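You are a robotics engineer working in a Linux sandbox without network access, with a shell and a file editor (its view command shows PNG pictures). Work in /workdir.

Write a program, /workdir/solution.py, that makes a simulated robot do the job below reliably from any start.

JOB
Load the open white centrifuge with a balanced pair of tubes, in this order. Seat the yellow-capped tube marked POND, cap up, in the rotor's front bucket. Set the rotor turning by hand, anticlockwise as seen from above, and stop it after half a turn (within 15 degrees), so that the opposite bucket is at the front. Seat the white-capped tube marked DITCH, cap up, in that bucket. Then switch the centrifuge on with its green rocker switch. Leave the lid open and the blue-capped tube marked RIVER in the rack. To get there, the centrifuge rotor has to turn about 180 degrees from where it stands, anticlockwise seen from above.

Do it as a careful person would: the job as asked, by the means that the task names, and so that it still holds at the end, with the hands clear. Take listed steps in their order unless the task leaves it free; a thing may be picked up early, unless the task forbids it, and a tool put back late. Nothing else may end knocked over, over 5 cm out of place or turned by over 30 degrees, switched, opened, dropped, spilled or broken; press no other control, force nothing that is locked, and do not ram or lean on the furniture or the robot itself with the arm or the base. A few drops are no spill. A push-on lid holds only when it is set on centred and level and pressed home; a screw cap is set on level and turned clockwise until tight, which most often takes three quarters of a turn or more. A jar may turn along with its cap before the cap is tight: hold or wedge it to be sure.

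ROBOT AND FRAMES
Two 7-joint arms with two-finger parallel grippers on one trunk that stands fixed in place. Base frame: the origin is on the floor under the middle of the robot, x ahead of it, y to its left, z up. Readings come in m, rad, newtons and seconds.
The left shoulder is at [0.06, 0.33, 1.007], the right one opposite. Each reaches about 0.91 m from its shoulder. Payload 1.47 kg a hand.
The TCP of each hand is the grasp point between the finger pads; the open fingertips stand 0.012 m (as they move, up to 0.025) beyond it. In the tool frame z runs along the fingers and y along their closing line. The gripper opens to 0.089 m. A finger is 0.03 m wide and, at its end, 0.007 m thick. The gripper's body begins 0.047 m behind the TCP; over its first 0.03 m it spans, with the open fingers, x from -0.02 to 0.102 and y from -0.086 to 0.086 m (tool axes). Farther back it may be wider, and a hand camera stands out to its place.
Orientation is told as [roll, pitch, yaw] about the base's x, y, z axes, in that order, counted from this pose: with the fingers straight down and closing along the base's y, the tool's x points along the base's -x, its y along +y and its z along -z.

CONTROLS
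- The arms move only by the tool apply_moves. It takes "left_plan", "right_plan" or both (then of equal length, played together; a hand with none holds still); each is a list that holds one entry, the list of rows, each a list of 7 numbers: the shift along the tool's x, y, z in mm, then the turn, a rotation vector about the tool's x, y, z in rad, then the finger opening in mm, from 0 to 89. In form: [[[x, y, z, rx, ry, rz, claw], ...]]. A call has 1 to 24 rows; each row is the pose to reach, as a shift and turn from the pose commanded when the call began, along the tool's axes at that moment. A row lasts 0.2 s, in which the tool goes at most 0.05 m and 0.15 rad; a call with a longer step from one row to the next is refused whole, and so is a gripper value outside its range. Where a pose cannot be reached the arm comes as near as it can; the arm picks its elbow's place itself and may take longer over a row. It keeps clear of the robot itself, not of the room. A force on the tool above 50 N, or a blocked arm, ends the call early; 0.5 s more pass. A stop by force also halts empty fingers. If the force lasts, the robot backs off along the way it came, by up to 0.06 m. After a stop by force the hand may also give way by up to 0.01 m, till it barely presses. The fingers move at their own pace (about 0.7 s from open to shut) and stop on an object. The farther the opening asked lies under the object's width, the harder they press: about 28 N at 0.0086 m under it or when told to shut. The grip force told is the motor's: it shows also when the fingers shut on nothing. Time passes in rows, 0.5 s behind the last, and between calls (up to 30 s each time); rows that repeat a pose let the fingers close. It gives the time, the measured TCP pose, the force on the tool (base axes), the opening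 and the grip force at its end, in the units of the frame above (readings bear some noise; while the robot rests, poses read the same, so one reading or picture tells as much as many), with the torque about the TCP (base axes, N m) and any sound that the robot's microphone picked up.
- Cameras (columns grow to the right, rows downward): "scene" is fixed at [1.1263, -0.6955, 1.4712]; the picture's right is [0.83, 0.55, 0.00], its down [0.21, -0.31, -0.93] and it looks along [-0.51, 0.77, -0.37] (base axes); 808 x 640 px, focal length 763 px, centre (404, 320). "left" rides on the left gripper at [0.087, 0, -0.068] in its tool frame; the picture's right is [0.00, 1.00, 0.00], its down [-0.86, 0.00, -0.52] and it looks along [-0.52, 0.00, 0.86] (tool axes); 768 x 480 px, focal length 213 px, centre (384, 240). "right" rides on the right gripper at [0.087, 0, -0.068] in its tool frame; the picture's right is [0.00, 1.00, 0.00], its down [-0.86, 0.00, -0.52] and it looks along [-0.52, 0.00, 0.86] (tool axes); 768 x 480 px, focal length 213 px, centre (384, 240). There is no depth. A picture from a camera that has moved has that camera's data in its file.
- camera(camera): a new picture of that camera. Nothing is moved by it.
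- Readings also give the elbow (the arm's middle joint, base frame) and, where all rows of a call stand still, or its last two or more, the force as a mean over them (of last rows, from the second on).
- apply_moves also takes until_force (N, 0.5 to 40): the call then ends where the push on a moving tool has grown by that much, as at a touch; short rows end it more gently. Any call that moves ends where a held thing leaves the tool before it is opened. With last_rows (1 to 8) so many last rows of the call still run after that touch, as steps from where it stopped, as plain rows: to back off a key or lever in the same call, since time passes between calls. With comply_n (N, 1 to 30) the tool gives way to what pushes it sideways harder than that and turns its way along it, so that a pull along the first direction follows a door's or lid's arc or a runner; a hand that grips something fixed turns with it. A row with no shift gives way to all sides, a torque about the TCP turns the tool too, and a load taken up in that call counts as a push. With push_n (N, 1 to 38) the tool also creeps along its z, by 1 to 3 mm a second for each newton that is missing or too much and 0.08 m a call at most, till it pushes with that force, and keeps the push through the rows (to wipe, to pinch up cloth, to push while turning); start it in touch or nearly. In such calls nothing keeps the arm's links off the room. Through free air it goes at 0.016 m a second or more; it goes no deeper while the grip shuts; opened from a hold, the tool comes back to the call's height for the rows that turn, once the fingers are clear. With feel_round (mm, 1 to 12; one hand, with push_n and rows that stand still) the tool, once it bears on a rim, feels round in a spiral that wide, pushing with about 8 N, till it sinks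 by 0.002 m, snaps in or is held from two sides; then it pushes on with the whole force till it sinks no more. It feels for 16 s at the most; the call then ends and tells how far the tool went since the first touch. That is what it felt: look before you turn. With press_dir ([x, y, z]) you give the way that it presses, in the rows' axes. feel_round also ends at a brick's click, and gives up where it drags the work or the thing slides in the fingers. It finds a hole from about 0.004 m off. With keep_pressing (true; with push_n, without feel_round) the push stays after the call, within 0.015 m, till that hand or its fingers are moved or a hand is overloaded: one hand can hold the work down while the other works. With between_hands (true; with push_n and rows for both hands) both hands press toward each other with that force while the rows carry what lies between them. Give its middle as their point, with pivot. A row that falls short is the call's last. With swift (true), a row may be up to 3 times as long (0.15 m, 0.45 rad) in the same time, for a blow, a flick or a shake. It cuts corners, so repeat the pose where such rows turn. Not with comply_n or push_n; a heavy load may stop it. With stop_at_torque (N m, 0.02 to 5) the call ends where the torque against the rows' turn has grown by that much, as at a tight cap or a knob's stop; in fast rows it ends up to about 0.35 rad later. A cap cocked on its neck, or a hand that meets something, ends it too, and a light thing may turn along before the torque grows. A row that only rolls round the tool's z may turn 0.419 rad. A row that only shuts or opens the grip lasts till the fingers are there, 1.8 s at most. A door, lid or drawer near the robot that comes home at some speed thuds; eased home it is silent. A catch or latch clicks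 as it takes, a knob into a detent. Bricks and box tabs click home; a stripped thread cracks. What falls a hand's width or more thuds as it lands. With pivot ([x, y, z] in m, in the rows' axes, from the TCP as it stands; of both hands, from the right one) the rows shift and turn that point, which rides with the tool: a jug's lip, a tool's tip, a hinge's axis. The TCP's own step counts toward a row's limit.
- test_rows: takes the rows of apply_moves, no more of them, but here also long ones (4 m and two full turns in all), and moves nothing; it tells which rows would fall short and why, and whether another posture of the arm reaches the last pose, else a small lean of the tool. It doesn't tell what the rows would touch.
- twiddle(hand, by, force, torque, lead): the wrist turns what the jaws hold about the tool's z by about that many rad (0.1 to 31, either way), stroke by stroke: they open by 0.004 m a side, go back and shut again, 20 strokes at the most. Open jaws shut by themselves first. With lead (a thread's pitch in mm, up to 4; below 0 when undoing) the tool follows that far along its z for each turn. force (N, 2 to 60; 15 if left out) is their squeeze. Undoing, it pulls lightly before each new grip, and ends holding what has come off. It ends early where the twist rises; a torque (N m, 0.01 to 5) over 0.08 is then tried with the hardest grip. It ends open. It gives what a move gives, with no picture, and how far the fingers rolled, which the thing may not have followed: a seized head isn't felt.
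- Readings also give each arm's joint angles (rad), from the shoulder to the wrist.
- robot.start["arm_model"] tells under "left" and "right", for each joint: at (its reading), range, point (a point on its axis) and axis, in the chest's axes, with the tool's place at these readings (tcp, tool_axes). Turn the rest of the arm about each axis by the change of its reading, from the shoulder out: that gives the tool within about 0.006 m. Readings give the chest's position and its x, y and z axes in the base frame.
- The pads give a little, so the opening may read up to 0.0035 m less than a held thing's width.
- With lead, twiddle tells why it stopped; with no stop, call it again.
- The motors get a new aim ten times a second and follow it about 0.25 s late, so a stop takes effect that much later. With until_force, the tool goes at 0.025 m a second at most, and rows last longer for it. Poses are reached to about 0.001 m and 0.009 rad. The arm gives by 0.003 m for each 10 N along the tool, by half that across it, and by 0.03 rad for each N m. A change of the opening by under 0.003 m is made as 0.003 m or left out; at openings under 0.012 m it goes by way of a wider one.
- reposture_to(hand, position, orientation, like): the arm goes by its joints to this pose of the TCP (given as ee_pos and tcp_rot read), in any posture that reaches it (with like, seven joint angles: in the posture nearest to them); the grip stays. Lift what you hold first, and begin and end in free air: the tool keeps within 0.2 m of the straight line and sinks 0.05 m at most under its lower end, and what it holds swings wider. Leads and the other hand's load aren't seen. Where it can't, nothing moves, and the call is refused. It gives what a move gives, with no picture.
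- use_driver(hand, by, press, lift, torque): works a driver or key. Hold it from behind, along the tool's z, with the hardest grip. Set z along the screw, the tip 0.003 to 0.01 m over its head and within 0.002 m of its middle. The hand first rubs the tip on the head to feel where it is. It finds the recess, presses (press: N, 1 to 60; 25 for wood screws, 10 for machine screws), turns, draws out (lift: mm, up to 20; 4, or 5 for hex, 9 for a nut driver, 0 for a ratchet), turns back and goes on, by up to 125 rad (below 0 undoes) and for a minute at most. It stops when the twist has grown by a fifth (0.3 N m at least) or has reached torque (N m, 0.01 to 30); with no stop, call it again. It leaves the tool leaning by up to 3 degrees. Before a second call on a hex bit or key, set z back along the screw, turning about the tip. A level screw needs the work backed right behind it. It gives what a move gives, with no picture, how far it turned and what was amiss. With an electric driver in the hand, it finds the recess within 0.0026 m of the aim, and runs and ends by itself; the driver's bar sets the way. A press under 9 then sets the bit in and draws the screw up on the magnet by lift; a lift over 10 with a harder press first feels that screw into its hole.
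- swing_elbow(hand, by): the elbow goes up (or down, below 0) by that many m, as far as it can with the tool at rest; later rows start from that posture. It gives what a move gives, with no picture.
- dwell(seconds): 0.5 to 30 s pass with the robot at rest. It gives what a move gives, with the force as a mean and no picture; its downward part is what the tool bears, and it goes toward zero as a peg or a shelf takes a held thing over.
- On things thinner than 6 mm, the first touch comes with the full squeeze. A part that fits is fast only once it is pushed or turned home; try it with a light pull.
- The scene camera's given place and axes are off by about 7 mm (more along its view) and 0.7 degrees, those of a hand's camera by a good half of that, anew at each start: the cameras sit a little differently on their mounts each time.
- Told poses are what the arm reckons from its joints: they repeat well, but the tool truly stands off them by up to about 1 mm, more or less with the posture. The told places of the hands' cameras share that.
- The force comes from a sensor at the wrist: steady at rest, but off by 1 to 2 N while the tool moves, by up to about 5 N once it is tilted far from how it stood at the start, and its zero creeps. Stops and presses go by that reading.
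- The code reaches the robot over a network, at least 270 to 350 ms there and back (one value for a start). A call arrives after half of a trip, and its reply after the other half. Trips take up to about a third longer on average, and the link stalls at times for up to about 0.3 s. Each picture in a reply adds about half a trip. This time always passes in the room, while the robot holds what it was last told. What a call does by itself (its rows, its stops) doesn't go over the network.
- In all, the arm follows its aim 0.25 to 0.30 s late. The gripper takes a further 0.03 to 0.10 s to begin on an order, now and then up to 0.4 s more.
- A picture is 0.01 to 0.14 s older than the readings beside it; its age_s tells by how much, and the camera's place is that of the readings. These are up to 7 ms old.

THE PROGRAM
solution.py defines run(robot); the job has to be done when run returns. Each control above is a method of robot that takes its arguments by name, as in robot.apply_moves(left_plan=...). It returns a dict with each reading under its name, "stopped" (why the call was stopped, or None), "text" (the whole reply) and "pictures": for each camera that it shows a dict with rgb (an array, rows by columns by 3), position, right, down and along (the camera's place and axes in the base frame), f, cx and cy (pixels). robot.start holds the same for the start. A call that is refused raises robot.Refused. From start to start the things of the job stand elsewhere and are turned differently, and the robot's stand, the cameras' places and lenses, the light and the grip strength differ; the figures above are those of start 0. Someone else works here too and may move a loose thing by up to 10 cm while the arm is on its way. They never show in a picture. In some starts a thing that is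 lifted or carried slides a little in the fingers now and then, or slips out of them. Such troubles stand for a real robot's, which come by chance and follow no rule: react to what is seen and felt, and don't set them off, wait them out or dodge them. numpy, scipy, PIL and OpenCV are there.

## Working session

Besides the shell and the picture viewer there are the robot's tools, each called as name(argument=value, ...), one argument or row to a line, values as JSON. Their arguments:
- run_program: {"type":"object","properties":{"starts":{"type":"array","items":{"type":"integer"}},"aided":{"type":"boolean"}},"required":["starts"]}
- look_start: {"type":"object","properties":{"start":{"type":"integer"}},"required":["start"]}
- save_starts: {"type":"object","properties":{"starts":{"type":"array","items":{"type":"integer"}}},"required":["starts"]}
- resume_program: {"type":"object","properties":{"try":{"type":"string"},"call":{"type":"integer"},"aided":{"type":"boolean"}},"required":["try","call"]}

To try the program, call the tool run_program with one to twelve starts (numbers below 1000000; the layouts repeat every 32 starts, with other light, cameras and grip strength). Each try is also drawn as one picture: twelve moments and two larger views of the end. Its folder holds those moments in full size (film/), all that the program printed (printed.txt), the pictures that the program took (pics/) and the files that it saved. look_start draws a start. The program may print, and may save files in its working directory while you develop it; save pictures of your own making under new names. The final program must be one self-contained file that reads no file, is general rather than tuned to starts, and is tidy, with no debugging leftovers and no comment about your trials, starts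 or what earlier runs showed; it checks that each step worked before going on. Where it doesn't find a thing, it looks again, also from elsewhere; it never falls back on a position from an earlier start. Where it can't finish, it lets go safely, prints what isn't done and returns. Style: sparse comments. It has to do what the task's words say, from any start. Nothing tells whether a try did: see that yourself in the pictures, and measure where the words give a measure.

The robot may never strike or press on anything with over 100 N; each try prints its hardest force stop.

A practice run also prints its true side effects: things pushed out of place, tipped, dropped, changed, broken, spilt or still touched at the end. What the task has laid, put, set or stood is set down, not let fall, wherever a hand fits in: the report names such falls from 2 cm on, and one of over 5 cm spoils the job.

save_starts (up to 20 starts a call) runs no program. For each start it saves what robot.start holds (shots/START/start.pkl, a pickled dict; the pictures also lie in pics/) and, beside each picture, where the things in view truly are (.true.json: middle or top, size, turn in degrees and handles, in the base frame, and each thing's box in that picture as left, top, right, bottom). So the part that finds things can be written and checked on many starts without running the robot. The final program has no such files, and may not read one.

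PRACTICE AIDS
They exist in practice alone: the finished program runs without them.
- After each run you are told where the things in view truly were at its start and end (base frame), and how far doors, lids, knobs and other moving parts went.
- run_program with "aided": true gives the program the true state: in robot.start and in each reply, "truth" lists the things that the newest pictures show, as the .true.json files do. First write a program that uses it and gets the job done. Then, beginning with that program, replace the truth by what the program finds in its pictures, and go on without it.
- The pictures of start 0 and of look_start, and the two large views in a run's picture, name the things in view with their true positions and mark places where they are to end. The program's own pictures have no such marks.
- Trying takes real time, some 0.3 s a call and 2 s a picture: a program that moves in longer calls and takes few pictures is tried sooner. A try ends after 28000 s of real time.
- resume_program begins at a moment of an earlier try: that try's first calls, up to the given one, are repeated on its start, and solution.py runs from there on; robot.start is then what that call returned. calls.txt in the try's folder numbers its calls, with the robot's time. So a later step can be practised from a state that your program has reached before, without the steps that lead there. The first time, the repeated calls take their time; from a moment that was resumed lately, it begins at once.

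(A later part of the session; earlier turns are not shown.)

```bash
cd /workdir; cat dev/src/e_job.py
```

```text
def grasp_pose(top, axes, depth, along=PAD_MIDDLE):
    """The pose that has a standing tube between the pads, depth under its top."""
    return top - depth * UP - along * axes[:, 2], axes


def clear_of_tubes(pose, tops):
    """Whether the hand, coming down to this pose, keeps off these standing tubes."""
    points = np.reshape(tops, (-1, 1, 3)) - np.linspace(0, 0.07, 15)[:, None] * UP
    x, y, z = ((points - pose[0]) @ pose[1]).T
    body = z < -0.038
    half = np.where(body, 0.06, APPROACH / 2000 + 0.0075 + 0.55 * np.maximum(0.005 - z, 0))
    return not np.any((z < 0.03) & (x > -0.028) & (body | (x < 0.02)) & (np.abs(y) < half + CAP_RADIUS))


class Job:
    def __init__(self, robot):
        self.rig = Rig(robot)
        self.hands = self.rig.hands
        self.views = []
        self.case = self.rack = self.main = None
        self.front = self.first_front = 0.0
        self.seated = {}
        self.taken = None  # colour, rack slot and hand's heading of the tube taken last

    @property
    def bench(self):
        return self.case.origin[2]

    def mouth(self):
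        return self.case.to_base(bucket_places(self.front)[0])

    def rise(self, hand, **options):
        if hand.place[2] < self.bench + TRAVEL_HEIGHT - 0.01:
            hand.move(hand.within_reach(([*hand.place[:2], self.bench + TRAVEL_HEIGHT], hand.axes)), **options)

    def use(self, hand):
        """Get the other hand out of this one's way."""
        for other in self.hands:
            if other is not hand and other.miss(other.home) > 0.03:
                self.rise(other)
                other.move(other.home, opening=89)
        return hand

    def search(self, finder, what):
        """The best find in the views at hand, or else in new ones from round about."""
        views, self.views = self.views, []
        for heading, tilt in ((0, 50), (45, 50), (-35, 50), (0, 25), (75, 35), (None, None)):
            found = max(map(finder, views), key=lambda f: f[0], default=(0, None))[1]
            if found is not None or heading is None:
                break
            for hand in self.hands:
                if self.case is not None:
                    self.rise(hand)
                hand.move((hand.home[0], tool_axes(hand.side * heading * DEG, tilt * DEG)), opening=89)
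            views = [hand.look() for hand in self.hands]
        if found is None:
            raise Unfinished(f"{what} was not found")
        self.views = views
        return found

    def look_at(self, hands, target, facing):
        """A view of target from above, by the first of the hands that gets there with ease."""
        choices = []
        for hand, tilt in itertools.product(hands, np.array([55, 40, 20]) * DEG):
            heading = facing + np.clip(wrap(bearing(target - hand.shoulder) - facing), -30 * DEG, 30 * DEG)
            axes = tool_axes(heading, tilt)
            sight = axes @ MOUNT_AXES @ [0, 0.08, 1]
            camera = target + sight * (self.bench + TRAVEL_HEIGHT + (axes @ MOUNT)[2] - target[2]) / sight[2]
            pose = (camera - axes @ MOUNT, axes)
            choices.append((max(abs(hand.stretch(pose) - 0.47), 0.15), len(choices), hand, pose))
        hand, pose = min(choices)[2:]
        self.rise(self.use(hand))
        hand.move(hand.within_reach(pose), opening=89)
        return hand.look()

    def look_in(self, slack=0.004, first=0):
        """Look into the centrifuge and update the angle of its foremost bucket."""
        hand = self.use(self.main)
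        self.rise(hand)
        for x, y, z in np.roll([(-0.135, 0, 0), (-0.16, 0.02, 0.03), (-0.18, -0.03, 0.07)], -first, axis=0):
            hand.move((self.case.to_base([x, y, TRAVEL_HEIGHT + z + slack]), tool_axes(self.case.heading, 50 * DEG)),
                      opening=89)
            view = hand.look()
            found = find_rotor(view, self.case, slack)
            if found is not None:
                self.case, self.front = found[0] if slack > 0.01 else self.case, found[1]
                return view
        raise Unfinished("the rotor's buckets were not found")

    def survey(self, *expected):
        """Note at what angle each tube is seated; looks from other places while one is missing."""
        for lookout in range(3):
            self.seated = find_seated(self.look_in(first=lookout), self.case, self.front)
            if all(colour in self.seated for colour in expected):
                break

    def prepare(self):
        """Turn the cameras up, find centrifuge and rack, and measure the rotor."""
        pictures = self.rig.robot.start["pictures"]
        self.rig.call("apply_moves", **{hand.name + "_plan": [hand.roll_rows()] for hand in self.hands})
        self.rig.together({hand: hand.home for hand in self.hands})
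        self.views = [hand.look() for hand in self.hands]
        self.views += [View(pictures[hand.name], hand.error) for hand in self.hands if hand.error is not None]
        self.case = self.search(find_case, "the centrifuge")
        self.main = min(self.hands, key=lambda hand: np.linalg.norm(self.mouth() - hand.shoulder))
        self.look_in(slack=0.024)
        self.first_front = self.front
        self.rack = self.search(lambda view: find_rack(view, self.bench), "the rack")

    def tubes_in_rack(self):
        """A fresh look at the rack, which may have been moved."""
        hands = sorted(self.hands, key=lambda hand: hand is not self.main)
        for _ in range(3):
            middle = self.rack.to_base([0, 0, RACK_TOP])
            view = self.look_at(hands, middle, self.across_rack(hands[0]))
            rack = find_rack(view, self.bench)[1]
            if rack is None:
                self.views = []
                rack = self.search(lambda view: find_rack(view, self.bench), "the rack")
            elif np.linalg.norm(rack.origin - self.rack.origin) < 0.03:
                self.rack = rack
                return find_tubes(view, rack)
            self.rack = rack
        raise Unfinished("the rack was not seen clearly")

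    def across_rack(self, hand):
        away = bearing(self.rack.origin - hand.shoulder)
        return away + wrap(self.rack.heading + np.pi / 2 - away, np.pi)

    def clear_of_case(self, pose):
        """Whether hand and wrist keep off the centrifuge."""
        place, axes = pose
        points = self.case.to_local(place - np.linspace(0.03, 0.3, 10)[:, None] * axes[:, 2])
        outside = np.maximum(np.abs(points[:, :2] - [-0.03, 0]) - [CASE_HALF + 0.03, CASE_HALF], 0)
        return np.all((np.linalg.norm(outside, axis=1) > 0.085) | (points[:, 2] > RIM_TOP + 0.08))

    def bucket_heading(self, hand):
        turn = wrap(bearing(self.mouth() - hand.shoulder) - self.case.heading)
        return self.case.heading + np.clip(turn, -25 * DEG, 25 * DEG)

    def plan_grasp(self, top, others):
        """Which hand takes the tube from the rack, with what axes and hold, and whether it hands it over."""
        ways = ((FLAT, UNDER_CAP, False, 0), (STEEP, UNDER_CAP + 0.005, False, 6), (FLAT, LOW, True, 10),
                (FLAT, ON_CAP, False, 20), (STEEP, ON_CAP, False, 21))
        plans = []
        for hand, (tilt, depth, handover, cost) in itertools.product(self.hands, ways):
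            if handover and hand is self.main:
                continue
            axes = tool_axes(self.bucket_heading(hand), tilt)
            at_bucket = [] if handover else [grasp_pose(self.mouth() + z * UP, axes, depth) for z in (0.05, 0.14)]
            for swing in np.arange(-60, 61, 5) * DEG:
                pose = grasp_pose(top, tool_axes(self.across_rack(hand) + swing, tilt), depth)
                stretches = [hand.stretch(p) for p in (pose, (pose[0] + 0.075 * UP, pose[1]), *at_bucket)]
                near, far = min(stretches), max(stretches)
                if (0.2 < near and far < REACH and self.clear_of_case(pose)
                        and clear_of_tubes(grasp_pose(top, pose[1], depth, PAD_TIP), others)):
                    strain = 40 * max(far - 0.6, 0) + 30 * max(0.3 - near, 0) + 2 * abs(swing)
                    plans.append((cost + strain + (hand is not self.main), len(plans), hand, pose[1], depth, handover))
        if not plans:
            raise Unfinished("the tube cannot be reached")
        return min(plans)[2:]

    def take(self, hand, colour, top, axes, depth, standoff, along=PAD_MIDDLE):
        """Close in on a standing tube, watching its cap, and grip it; tells whether that worked."""
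        hand.move((grasp_pose(top, axes, depth, PAD_TIP)[0] + standoff, axes), opening=APPROACH)
        top = find_cap(hand.look(), colour, top, 0.014)
        if top is None:
            return False
        pose = grasp_pose(top, axes, depth, PAD_TIP)
        hand.move((pose[0] + standoff, axes), exact=True)
        top = None if hand.feel(pose) else find_cap(hand.look(), colour, top, 0.008)
        if top is not None:
            width = 2 * (CAP_RADIUS if depth < 0.02 else TUBE_RADIUS)
            hand.opening = 1000 * width + 8
            hand.feel(grasp_pose(top, axes, depth, along))
            hand.grip(0)
            if abs(hand.width - width) < 0.0022:
                top = top - axes[:, 1] * ((top - hand.place) @ axes[:, 1])
                hand.hold(top, top - TUBE_LENGTH * UP)
                return True
            hand.grip(APPROACH)
        hand.feel(pose)
        hand.shift(standoff, step=0.01)
        return False

    def carry(self, hand, foot, heading):
        """Bring the held tube's foot to a point, by a way above the centrifuge's rim."""
        axes, height = hand.upright(heading), max(self.bench + RIM_TOP + 0.03, foot[2])
        hand.move(hand.within_reach(hand.with_foot_at(np.r_[hand.held()[1, :2], height], hand.axes)),
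                  hand.within_reach(hand.with_foot_at(np.r_[foot[:2], height], axes)),
                  hand.with_foot_at(foot, axes), step=0.03)

    def hand_over(self, giver, colour):
        """The main hand takes the tube from the other one; tells whether that worked."""
        taker = self.main
        between = (giver.shoulder + taker.shoulder) / 2
        forward = bearing(giver.place - between)
        spot = between + min(0.56, np.linalg.norm((giver.place - between)[:2])) * level(forward)
        self.carry(giver, np.r_[spot[:2], self.bench + RIM_TOP + 0.03], forward - giver.side * 72 * DEG)
        axes = tool_axes(forward - taker.side * 72 * DEG, FLAT)
        back = -level(heading_of(axes))
        self.rise(taker)
        taker.move((grasp_pose(giver.held()[0], axes, 0.004)[0] + 0.1 * back, axes), opening=APPROACH)
        if self.take(taker, colour, giver.held()[0], axes, 0.004, 0.035 * back, PAD_TIP):
            # Each in turn moves down, so that the taker ends with the secure hold under the cap.
            if giver.regrip(LOW + 0.035):
                taker.regrip(UNDER_CAP)
        free = taker if taker.tube is None else giver
        free.grip(40)
        free.shift(-0.09 * level(heading_of(free.axes)), step=0.02)
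        return free is giver

    def fetch(self, colour):
        """Take a tube from the rack; returns the hand that then has it, or None."""
        for _ in range(5):
            tubes = self.tubes_in_rack()
            if colour not in tubes:
                continue
            top = tubes.pop(colour)
            hand, axes, depth, handover = self.plan_grasp(top, list(tubes.values()))
            self.rise(self.use(hand))
            above = grasp_pose(top, axes, depth, PAD_TIP)[0]
            hand.move(hand.within_reach(([*above[:2], self.bench + TRAVEL_HEIGHT], axes)), opening=APPROACH)
            if not self.take(hand, colour, top, axes, depth, (depth + 0.035) * UP):
                continue
            self.taken = (colour, hand.held()[1] + RACK_DEPTH * UP, heading_of(axes))
            hand.shift(0.07 * UP, step=0.015)
            if not handover:
                return hand
            if self.hand_over(hand, colour):
                return self.main
            self.put_back(self.use(hand))
        return None

    def lower_in(self, hand, colour, find_mouth, depth, heading):
        """Set the held tube down in a hole; tells whether it went in."""
        self.carry(hand, find_mouth(None) + 0.018 * UP, heading)
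        blocked = 0
        for attempt in range(12):
            view = hand.look()
            mouth = find_mouth(view)
            top, foot = find_held(view, colour, heading, hand.held(), hand.hanging())
            if foot is None and attempt < 4:
                aside = 0.012 * level(heading) + 0.008 * level(attempt * 2.1)
                hand.move(hand.with_foot_at(mouth + 0.018 * UP + aside, hand.axes))
                continue
            if foot is not None:
                hand.hold(top, foot)
            axes = hand.upright(heading)
            target = mouth + 0.0035 * (blocked > 1) * level(blocked * 2.4)
            hand.move(hand.with_foot_at(target + 0.012 * UP, axes), exact=True)
            if foot is not None and np.linalg.norm((foot - mouth)[:2]) > 0.005 and attempt < 7:
                continue
            if hand.sink(target, depth, axes):
                return True
            blocked += 1
            hand.shift((mouth[2] + 0.018 - hand.held()[1, 2]) * UP, step=0.012)
        return False

    def release(self, hand, opening):
        hand.grip(opening)
        self.rise(hand, step=0.015)

    def put_back(self, hand):
        colour, slot, heading = self.taken
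        if not self.lower_in(hand, colour, lambda view: slot, RACK_DEPTH, heading):
            hand.feel(hand.with_foot_at(slot - RACK_DEPTH * UP, hand.axes))
        self.release(hand, APPROACH)

    def front_mouth(self, view):
        rotor = None if view is None else find_rotor(view, self.case, 0.004)
        if rotor is not None and abs(rotor[1] - self.front) > 1 * DEG:
            self.front = rotor[1]
        return self.mouth()

    def seat(self, colour):
        for _ in range(3):
            try:
                hand = self.fetch(colour)
                if hand is None:
                    raise Unfinished(f"the {colour} tube was not found")
                if self.lower_in(hand, colour, self.front_mouth, BUCKET_DEPTH, self.bucket_heading(hand)):
                    self.release(hand, 44)
                else:
                    self.put_back(hand)
            except Dropped:
                print(f"The {colour} tube slipped out of the fingers.")
            self.survey(colour, *self.seated)
            if self.seated.get(colour) == self.front:
                return
        raise Unfinished(f"the {colour} tube is not in the front bucket")

    def stroke(self, start, end):
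        """Lead a bucket from one angle to another between the open fingers, and stop it there."""
        hand = self.main
        turn = wrap(bearing(self.case.origin - hand.shoulder) - self.case.heading)
        heading = self.case.heading + np.clip(turn, -8 * DEG, 8 * DEG)
        axes = tool_axes(heading, 38 * DEG)
        angles = np.linspace(start, end, int(abs(end - start) / (5 * DEG)) + 2)
        poses = [(self.case.to_base(bucket_places(a)[0]) + 0.007 * UP - 0.006 * level(heading), axes) for a in angles]
        clear = 0.075 * UP - 0.035 * level(heading)
        hand.move(hand.within_reach((poses[0][0] + clear + 0.025 * UP, axes)),
                  (poses[0][0] + 0.4 * clear, axes), opening=62)
        if not hand.feel(poses[0], force=6):
            hand.grip(48)
            hand.play(hand.rows(poses[1:] + poses[-1:] * 2), until_force=25)
            hand.grip(66)
        hand.move(hand.within_reach((hand.place + clear, axes)), step=0.02)

    def half_turn(self):
        """Turn the rotor stroke by stroke till the yellow tube is at the back."""
        for _ in range(8):
            if "yellow" not in self.seated:
                raise Unfinished("the yellow tube is not seen in the rotor")
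            left = self.first_front + np.pi - self.seated["yellow"]
            if abs(left) < 5 * DEG:
                return
            start = self.front - np.pi / 2 if left > 0 and self.front > 36 * DEG else self.front
            self.stroke(start, np.clip(start + left, -45 * DEG, 45 * DEG))
            self.survey("yellow")
        raise Unfinished("the rotor does not turn as it should")

    def switch_on(self):
        hand = self.use(self.main)
        axes, inward = tool_axes(self.case.heading, 55 * DEG), self.case.axes @ PANEL_INWARD
        lookout = self.case.to_base(ROCKER + [-0.09, 0, 0.11])
        self.rise(hand)
        hand.move(([*lookout[:2], hand.place[2]], axes), (lookout, axes), opening=0)
        for force in (12, 22, 32, 40, 40, None):
            view = hand.look()
            if display_lit(view, self.case):
                return
            spot = find_rocker(view, self.case)
            if spot is None:
                lookout = lookout + self.case.axes @ [-0.015, 0.01, 0.01]
            elif force is not None:
                touch = spot + 0.015 * axes[:, 0] - 0.025 * axes[:, 2]  # the fingertips' lower edge presses
                hand.move((touch - 0.05 * inward, axes), (touch - 0.012 * inward, axes), step=0.025, exact=True)
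                hand.feel((touch + (0.008 + 0.0003 * force) * inward, axes), force=force)
                hand.shift(-0.04 * inward, step=0.02)
            hand.move((lookout, axes))
        raise Unfinished("the centrifuge did not come on")

    def check(self):
        for colour, wanted in (("yellow", np.pi), ("white", 0.0)):
            angle = self.seated.get(colour)
            if angle is None or abs(wrap(angle - self.first_front - wanted)) > 12 * DEG:
                raise Unfinished(f"the {colour} tube is not where it belongs")

    def withdraw(self):
        for hand in self.hands:
            if hand.tube is not None:
                self.put_back(hand)
        if self.case is not None:
            self.use(None)


def run(robot):
    job = Job(robot)
    steps = [("find centrifuge and rack", job.prepare),
             ("seat the yellow tube", lambda: job.seat("yellow")),
             ("turn the rotor by half a turn", job.half_turn),
             ("seat the white tube", lambda: job.seat("white")),
             ("check the load", job.check),
             ("switch the centrifuge on", job.switch_on)]
    try:
        while steps:
            steps[0][1]()
            del steps[0]
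        print("Done.")
    except (Unfinished, robot.Refused) as reason:
        print(f"Stopped: {reason}. Not done: {'; '.join(name for name, _ in steps)}.")
    job.withdraw()
```

```bash
cd /workdir; cat dev/src/c_find.py
```

```text
def find_case(view):
    """The centrifuge, from the red button between green button and rocker on the purple panel."""
    purple = cv2.morphologyEx((view.map("purple") > 0).astype(np.uint8), cv2.MORPH_OPEN, np.ones((3, 3)))
    near = cv2.dilate(purple, np.ones((31, 31))) > 0
    reds, greens = ([b.mean(0) for b in blobs((view.map(c) > 0) & near, 6)] for c in ("red", "green"))
    marks = np.array([START_BUTTON, STOP_BUTTON, ROCKER])
    panel = np.array([(x, y, 0.055 + 0.8 * (x + 0.262)) for x in (-0.275, -0.262, -0.25)
                      for y in (-0.135, -0.12, -0.06, 0.0, 0.02, 0.115)])
    best = (0.0, None)
    for red, (button, rocker) in itertools.product(reds, itertools.permutations(greens, 2)):
        seen = np.array([button, red, rocker])
        if np.linalg.norm(0.55 * button + 0.45 * rocker - red) > 0.15 * np.linalg.norm(rocker - button):
            continue
        if view.ray(seen)[:, 2].max() > -0.2:
            continue
        ends = view.on_plane(seen[[0, 2]], view.place - UP) - view.place
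        ends = view.place + ends * np.linalg.norm(marks[0] - marks[2]) / np.linalg.norm(ends[0] - ends[1])
        heading = bearing(ends[0] - ends[1]) - np.pi / 2
        origin = ends[0] - turned(heading * UP) @ marks[0]
        fit = least_squares(lambda x: (view.project(Frame(x[:3], x[3]).to_base(marks)) - seen).ravel(),
                            np.r_[origin, heading])
        case, span = Frame(fit.x[:3], wrap(fit.x[3])), np.linalg.norm(rocker - button)
        share, miss = view.share("purple", case.to_base(panel)), np.abs(fit.fun).max()
        score = share * span / (1 + miss)
        if share > 0.45 and miss < 0.5 + 0.02 * span and score > best[0]:
            best = (score, case)
    return best


def circle(centre, radius, angles, axis=UP, toward=(1.0, 0.0, 0.0)):
    """Points, tangents and outward directions of a circle; angle 0 lies toward the given direction."""
    second = unit(np.cross(axis, toward))
    outward = np.cos(angles)[:, None] * np.cross(second, axis) + np.sin(angles)[:, None] * second
    return centre + radius * outward, np.cross(axis, outward), outward


def bucket_places(angle):
    """The four bucket mouths in the centrifuge's axes; angle 0 is the front, growing anticlockwise."""
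    return BUCKET_TOP * UP - ROTOR_RADIUS * level(angle + np.arange(4) * np.pi / 2)


def find_rotor(view, case, slack):
    """The centrifuge set right by the black bucket holes, and the angle of the foremost bucket."""
    half, window = 190, int(slack * 1000)
    grid = np.dstack([*np.mgrid[-half:half + 1, -half:half + 1] / 1000, np.full((2 * half + 1,) * 2, BUCKET_TOP)])
    light = view.at("light", case.to_base(grid))
    ring = np.rint(16 * level(np.arange(8) * np.pi / 4)[:, :2]).astype(int)
    smooth = cv2.blur(light, (5, 5))
    holes = np.maximum(np.min([np.roll(smooth, r, (0, 1)) for r in ring], axis=0) - cv2.blur(light, (13, 13)), 0)
    best = (-np.inf,)
    for scale in 1 + 3 * np.arange(-slack, slack + 1e-6, 0.004 if slack > 0.01 else slack):
        for angle in np.arange(-45, 45) * DEG:
            spots = np.rint(1000 * scale * bucket_places(angle)[:, :2]).astype(int) + half
            each = np.array([holes[i - window:i + window + 1, j - window:j + window + 1] for i, j in spots])
            total = each.sum(0)
            i, j = np.unravel_index(total.argmax(), total.shape)
            if total[i, j] > best[0]:
                best = (total[i, j], scale, angle, (i - window) / 1000, (j - window) / 1000, each[:, i, j])
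    _, scale, angle, x, y, each = best
    empty = each > max(0.2, 0.45 * each.max())
    if empty.sum() < (3 if slack > 0.01 else 2):
        return None
    origin = view.place + (case.to_base([x, y, BUCKET_TOP]) - view.place) / scale - BUCKET_TOP * UP
    around = np.arange(24) * np.pi / 12

    def outline(x):
        mouths = Frame(x[:3], case.heading).to_base(bucket_places(x[3]))[empty]
        return drawn(view, *map(np.vstack, zip(*(circle(m, HOLE_RADIUS, around) for m in mouths))))

    fit, rise = fit_outline(view.map("light"), outline, np.r_[origin, angle], [0.01, 0.01, 0.01, 0.1])
    if np.mean(rise > 0.1) < 0.6:
        return None
    return Frame(fit[:3], case.heading), wrap(fit[3], np.pi / 2)


def find_rack(view, bench):
    """The blue rack as a frame whose x runs along its row of holes, with a score."""
    corners = np.array(list(itertools.product(*zip(-RACK_HALF, RACK_HALF), (0.0, RACK_TOP))))
    deck = np.array([(x, y, RACK_TOP) for x in np.linspace(-0.086, 0.086, 17) for y in (-0.023, 0.023)])
    image = -np.clip(view.map("blue"), -0.4, 0.15)
    share = np.linspace(0.1, 0.9, 9)[:, None, None]
    best = (0.0, None)
    for blob in blobs(cv2.morphologyEx((view.map("blue") > 0).astype(np.uint8), cv2.MORPH_CLOSE, np.ones((7, 7))), 200):
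        if view.ray(blob)[:, 2].max() > -0.2:
            continue
        flat = view.on_plane(blob, (bench + 0.7 * RACK_TOP) * UP)[:, :2].astype(np.float32)
        middle, sides, turn = cv2.minAreaRect(flat)
        if not (0.15 < max(sides) < 0.3 and 0.04 < min(sides) < 0.16):
            continue
        x = np.r_[middle, (turn + 90 * (sides[1] > sides[0])) * DEG]
        for reaches in ((16, 8), (4, 2)):
            seen = view.project(Frame([*x[:2], bench], x[2]).to_base(corners)).astype(np.float32)
            hull = cv2.convexHull(seen, returnPoints=False).ravel()

            def outline(x):
                ends = view.project(Frame([*x[:2], bench], x[2]).to_base(corners[hull]))
                edges = np.roll(ends, -1, axis=0) - ends
                normals = unit(edges)[:, ::-1] * [1, -1]
                normals *= np.sign(np.sum(normals * (ends - ends.mean(0)), axis=1, keepdims=True))
                return (ends + share * edges).reshape(-1, 2), np.tile(normals, (len(share), 1))

            x, rise = fit_outline(image, outline, x, [0.03, 0.03, 0.3], reaches)
        rack = Frame([*x[:2], bench], x[2])
        pixels, normals = outline(x)
        bounded = np.mean((sample(view.map("blue"), pixels + 3 * normals) < 0)
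                          & (sample(view.map("blue"), pixels - 3 * normals) > 0))
        score = bounded * view.share("blue", rack.to_base(deck))
        if score > max(best[0], 0.35):
            best = (score, rack)
    return best


def find_cap(view, colour, guess, slack, axis=UP, free=0.0003):
    """The middle of a cap's top within slack of guess; its height may be off by about free."""
    steps = np.arange(-slack, slack + 1e-6, 0.001)
    away = view.place - guess
    angles = np.linspace(55, 305, 30) * DEG
    rim, tangents, outward = circle(np.zeros(3), CAP_RADIUS, angles, axis, away)
    image = -view.map("plain " + colour)
    spots = guess + np.array([(x, y, 0) for x in steps for y in steps])[:, None]
    inner, outer = (sample(image, view.project(spots + k * rim)) for k in (0.8, 1.2))
    face = np.vstack([0.3 * rim[::5], 0.7 * rim[::3]])
    score = np.clip(outer - inner, -0.1, 0.3).mean(1) * view.share(colour, spots + face)
    top, rise = fit_outline(image, lambda x: drawn(view, x + rim, tangents, outward),
                            spots[score.argmax(), 0], [0.005, 0.005, free], (3, 2))
    if np.mean(rise > 0.05) < 0.55 or view.share(colour, top + face) < 0.7:
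        return None
    return top


def find_foot(view, top, heading):
    """The middle of a hanging tube's foot, which shows light against a dark hole."""
    image = -np.clip(view.map("light"), -2.2, -0.9)
    arc = np.linspace(-1, 1, 14) * 0.89
    heights = np.linspace(0.0, 0.05, 7)[:, None]

    def foot_at(x):
        return top + np.r_[x, -np.sqrt(TUBE_LENGTH ** 2 - x @ x)] @ turned(heading * UP).T

    def outline(x):
        foot = foot_at(x)
        axis = unit(top - foot)
        sight = view.place - foot
        sight = sight - axis * (sight @ axis)
        graze = np.arccos(min(TUBE_RADIUS / np.linalg.norm(sight), 0.9))
        parts = [circle(foot, TUBE_RADIUS, arc * graze, axis, sight)]
        for point, _, out in zip(*circle(foot, TUBE_RADIUS, np.array([-graze, graze]), axis, sight)):
            parts.append((point + heights * axis, np.tile(axis, (len(heights), 1)), np.tile(out, (len(heights), 1))))
        return drawn(view, *map(np.vstack, zip(*parts)))

    def contrast(x):
        pixels, normals = outline(x)
        rise = sample(image, pixels + 1.5 * normals) - sample(image, pixels - 1.5 * normals)
        return np.clip(rise, -0.2, 0.6).mean()

    start = max(np.mgrid[-0.056:0.02:0.0016, -0.0144:0.015:0.0016].reshape(2, -1).T, key=contrast)
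    x, rise = fit_outline(image, outline, start, [0.01, 0.01], (2.5, 2))
    return foot_at(x) if np.mean(rise > 0.12) > 0.6 else None


def find_held(view, colour, heading, *guesses):
    """Top and foot of a held tube that hangs about as one of the guesses has it; the foot may be None."""
    for top, foot in guesses:
        top = find_cap(view, colour, top, 0.010, unit(top - foot), free=0.0005)
        if top is not None:
            break
    else:
        top = guesses[0][0]
    return top, find_foot(view, top, heading)


def find_tubes(view, rack):
    """The caps standing in the rack, as {colour: top}."""
    disc = circle(np.zeros(3), 0.005, np.arange(8) * np.pi / 4)[0]
    slots = rack.to_base([(x, 0, RACK_TOP - RACK_DEPTH + TUBE_LENGTH) for x in RACK_SLOTS])
    tubes = {}
    for colour in ("yellow", "white"):
        for slot in sorted(slots, key=lambda s: -view.share(colour, s + disc)):
            top = find_cap(view, colour, slot, 0.008)
            if top is not None:
                tubes[colour] = top
                break
    blue = max(slots, key=lambda s: min(view.share("blue", s + disc), 0.9) + view.at("light", s + disc).mean())
    if all(np.linalg.norm(blue - top) > 0.02 for top in tubes.values()):
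        tubes["blue"] = blue
    return tubes


def find_seated(view, case, front):
    """The tubes that stand in buckets, as {colour: angle of the bucket}."""
    seated = {}
    for colour, quarter in itertools.product(("yellow", "white"), range(4)):
        top = case.to_base(bucket_places(front)[quarter] + (TUBE_LENGTH - BUCKET_DEPTH) * UP)
        if colour not in seated and find_cap(view, colour, top, 0.01, free=0.001) is not None:
            seated[colour] = front + quarter * np.pi / 2
    return seated


def find_rocker(view, case):
    """Where to press the green rocker."""
    middle, inward = case.to_base(ROCKER), case.axes @ PANEL_INWARD
    for blob in blobs(view.map("green") > 0, 40):
        local = case.to_local(view.on_plane(blob, middle, inward))
        low, high = np.percentile(local, [2, 98], axis=0)
        if np.linalg.norm((low + high) / 2 - ROCKER) < 0.015 and np.all(np.abs((high - low)[:2] - 0.02) < 0.008):
            return case.to_base((low + high) / 2 + ROCKER_ON - ROCKER)
    return None


def display_lit(view, case):
    points = [DISPLAY + (x, y, 0.8 * x) for x in np.linspace(-0.006, 0.006, 9) for y in np.linspace(-0.05, 0.05, 50)]
    points = case.to_base(points)
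    return np.mean((view.at("green", points) > 0) & (view.at("light", points) > -1.0)) > 0.04
```

```bash
cd /workdir; cat dev/hook.py; cat dev/lg.sh dev/ins.sh dev/crop.py dev/rep.py dev/t_held.py; ls runs/016_start6 runs/016_start6/pics | head -80
```

```text
# ---- development logging ----
import pickle, traceback, time, sys
np.set_printoptions(precision=4, suppress=True, linewidth=200)
_f = open('log.txt', 'w')
def _log(*a): print(*a, file=_f, flush=True)
def _fmt(x):
    if isinstance(x, Frame): return 'Frame(%s %.1f)' % (np.round(x.origin, 4), x.heading / DEG)
    if isinstance(x, Hand): return x.name
    if isinstance(x, View): return 'view'
    if callable(x): return 'fn'
    if isinstance(x, (tuple, list)): return '(' + ', '.join(map(_fmt, x)) + ')'
    if isinstance(x, dict): return '{' + ', '.join('%s: %s' % (k, _fmt(v)) for k, v in x.items()) + '}'
    if isinstance(x, np.ndarray): return 'R(h%.0f t%.0f)' % (bearing(np.cross(UP, x[:, 1])) / DEG, np.arccos(np.clip(-x[2, 2], -1, 1)) / DEG) if x.shape == (3, 3) else str(np.round(x, 4).tolist())
    if isinstance(x, float): return '%.4f' % x
    return str(x)
_rec = []
def _wrapf(name):
    fn = globals()[name]
    def w(*a, **k):
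        t = time.process_time(); r = fn(*a, **k)
        _log('    ', name, _fmt([x for x in a if isinstance(x, str)]), '->', _fmt(r), '%.2fs' % (time.process_time() - t))
        if isinstance(a[0], View):
            _rec.append((name, _P.n, a[0].place, a[0].axes, [(x.origin, x.heading) if isinstance(x, Frame) else x for x in a[1:]], k))
        return r
    globals()[name] = w
for _n in [n for n in list(globals()) if n.startswith('find_') and n not in ('find_held', 'find_seated')] + ['mount_error', 'display_lit']: _wrapf(_n)
def _wrapm(name):
    fn = getattr(Job, name)
    def w(self, *a, **k):
        _log('>', name, _fmt(a)); r = fn(self, *a, **k)
        if r is not None and not isinstance(r, View): _log('<', name, _fmt(r))
        return r
    setattr(Job, name, w)
for _n in ('prepare', 'seat', 'plan_grasp', 'take', 'hand_over', 'lower_in', 'stroke', 'switch_on', 'check', 'withdraw', 'recover', 'pick_up', 'put_back'):
    if hasattr(Job, _n): _wrapm(_n)
class _Proxy:
    def __init__(s, robot): s._r = robot; s.start = robot.start; s.Refused = robot.Refused; s.n = 0; s.truth = {}
    def __getattr__(s, name):
        fn = getattr(s._r, name)
        def w(**k):
            s.n += 1; r = fn(**k)
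            if name == 'camera':
                T = r.get('truth', []); s.truth[s.n] = T
                _log('  %d pic' % s.n, k['camera'], [(t['name'][-5:], t.get('centre'), t.get('tilt', t.get('now'))) for t in T if t['name'] in ('centrifuge tube', 'centrifuge rotor')])
            elif name == 'test_rows': _log('  %d test' % s.n, [(a, b) for a, b in r.items() if 'short' in a or 'posture' in a])
            else:
                for h in HANDS:
                    if h + '_plan' in k or k.get('hand') == h:
                        R = Rotation.from_euler('xyz', r[h + '_tcp_rot']).as_matrix() @ np.diag([-1., 1, -1])
                        _log('  %d t%.1f' % (s.n, r['t']), name[:3], h[0], r[h + '_ee_pos'], _fmt(R), 'F', r[h + '_wrist_force'], 'w', r[h + '_grip_width'], 'q', np.round(r[h + '_joint angles'], 1).tolist(),
                             ('STOP ' + r['stopped'][:90]) if r['stopped'] else '', [('SHORT', b) for a, b in r.items() if 'reach' in a] or '', r.get('heard', ''))
            return r
        return w
_run = run
def run(robot):
    global _P
    _P = _Proxy(robot)
    try: _run(_P)
    except Exception: _log(traceback.format_exc()); print('CRASH', traceback.format_exc()[-300:])
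    pickle.dump((_rec, _P.truth), open('rec.pkl', 'wb'))
#!/bin/bash
# lg.sh run from to : compact log between call numbers
awk -v a=$2 -v b=$3 '{ if ($1 ~ /^[0-9]+$/) n=$1; if (n>=a && n<=b) print }' /workdir/runs/$1/log.txt | sed -e "s/('rotor'[^)]*), *//; s/' tube', //g; s/, /,/g; s/ app / /; s/stopped in row/row/; s/the force on the tool changed by.*/until/; s/  */ /g; s/ 0\.[0-9]*s$//" | cut -c1-${4:-170}
#!/bin/bash
# the part of the log between grip and release
awk '/^< take True/{p=1} p{print} p&&/w 0.04[34]|> stroke|> check|> seat/{p=0}' /workdir/runs/$1/log.txt | grep -v find_rotor | sed -e "s/('rotor'[^)]*), *//; s/' tube', //g; s/, /,/g; s/ app / /; s/stopped in row/row/; s/the force on the tool changed by.*/until/; s/  */ /g; s/ 0\.[0-9]*s$//; s/ q \[[^]]*\]//" | cut -c1-${2:-170}
"""crop.py RUN:n ... : zoomed, gamma-lifted crops round the grasp point"""
import sys,glob,cv2,numpy as np
from rep import files
ims=[]
for a in sys.argv[1:]:
    run,n=a.split(':'); F=files(glob.glob('/workdir/runs/'+run)[0])[2]
    im=cv2.imread(F[int(n)])[130:370,264:504]
    im=cv2.resize(im,None,fx=2,fy=2,interpolation=cv2.INTER_CUBIC)
    cv2.putText(im,a,(4,16),0,.5,(0,0,255),1); ims.append(im)
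while len(ims)%3: ims.append(ims[0]*0)
cv2.imwrite('/tmp/m1.png',np.vstack([np.hstack(ims[i:i+3]) for i in range(0,len(ims),3)]))
"""offline replay of the recorded find_* calls"""
import glob,pickle,json,numpy as np,sol
from data import pic
from sol import *
def files(run):
    rec,truth=pickle.load(open(run+'/rec.pkl','rb'))
    fs=[f for f in sorted(glob.glob(run+'/pics/*.png')) if '/000_' not in f]
    return rec,truth,dict(zip(sorted(truth),fs))
def calls(run,names=None):
    rec,truth,F=files(run); cache={}
    cands=[(0,run+'/pics/000_left.png'),(0,run+'/pics/000_right.png')]+list(F.items())
    J={f:json.load(open(f[:-4]+'.json')) for _,f in cands}
    for name,n,place,axes,args,kw in rec:
        if names and name not in names: continue
        m,f=max((c for c in cands if c[0]<=n and np.linalg.norm(np.array(J[c[1]]['position'])-place)<.02 and axes[:,2]@J[c[1]]['along']>.99),key=lambda c:c[0])
        if f not in cache:
            v=View(pic(f)); v.n=m; v.file=f; cache={f:v}
        v=cache[f]; v.place,v.axes=place,axes
        args=[Frame(*a) if isinstance(a,tuple) and len(a)==2 else a for a in args]
        yield name,v,args,kw,truth.get(v.n,[])
def T(truth,name): return [t for t in truth if t['name']==name]
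if __name__=='__main__':
    import sys,mont
    run=glob.glob('/workdir/runs/'+sys.argv[1])[0]; F=files(run)[2]
    mont.mont([F[int(n)] for n in sys.argv[2:]],'/tmp/m1.png',2,1.0 if len(sys.argv)<5 else .8)
from rep import *
import sys,time
np.set_printoptions(precision=1,suppress=True,linewidth=170)
for run in sorted(sum([glob.glob('../runs/'+a) for a in sys.argv[1:]],[])):
    o=[]; last=None
    for name,v,a,k,t in calls(run,['find_cap','find_foot']):
        if name=='find_cap': last=(v.n,a); continue
        if last[0]!=v.n: continue
        colour,top,_,axis=last[1][:4]
        R=v.axes@MOUNT_AXES.T; P=v.place-R@MOUNT
        hang=P+np.array([[0.026,0,0.015],[-0.091,0,0.031]])@R.T
        top,foot=find_held(v,colour,heading_of(R),(top,top-.118*axis),hang)
        if not T(t,'centrifuge tube'): continue
        tr=min(T(t,'centrifuge tube'),key=lambda x:np.linalg.norm(x['centre']-top))
        o.append('%d%s:'%(v.n,colour[0])+('None' if foot is None else '%s %.0f/%s'%(1000*((top+foot)/2-tr['centre']),np.arccos(unit(top-foot)[2])/DEG,tr.get('tilt'))))
    print(run[8:],*o)
runs/016_start6:
calls.txt
film
film.png
log.txt
pics
printed.txt
rec.pkl
solution.py

runs/016_start6/pics:
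000_left.json
000_left.png
000_right.json
000_right.png
000_scene.json
000_scene.png
004_left.json
004_left.png
005_right.json
005_right.png
008_left.json
008_left.png
010_left.json
010_left.png
014_left.json
014_left.png
018_left.json
018_left.png
025_left.json
025_left.png
030_left.json
030_left.png
037_left.json
037_left.png
042_left.json
042_left.png
047_left.json
047_left.png
052_left.json
052_left.png
057_left.json
057_left.png
062_left.json
062_left.png
068_left.json
068_left.png
074_left.json
074_left.png
079_left.json
079_left.png
085_left.json
085_left.png
093_left.json
093_left.png
095_left.json
095_left.png
098_left.json
098_left.png
108_left.json
108_left.png
111_left.json
111_left.png
113_left.json
113_left.png
115_left.json
115_left.png
119_left.json
119_left.png
123_left.json
123_left.png
129_left.json
129_left.png
132_left.json
132_left.png
139_left.json
139_left.png
147_left.json
147_left.png
158_left.json
```

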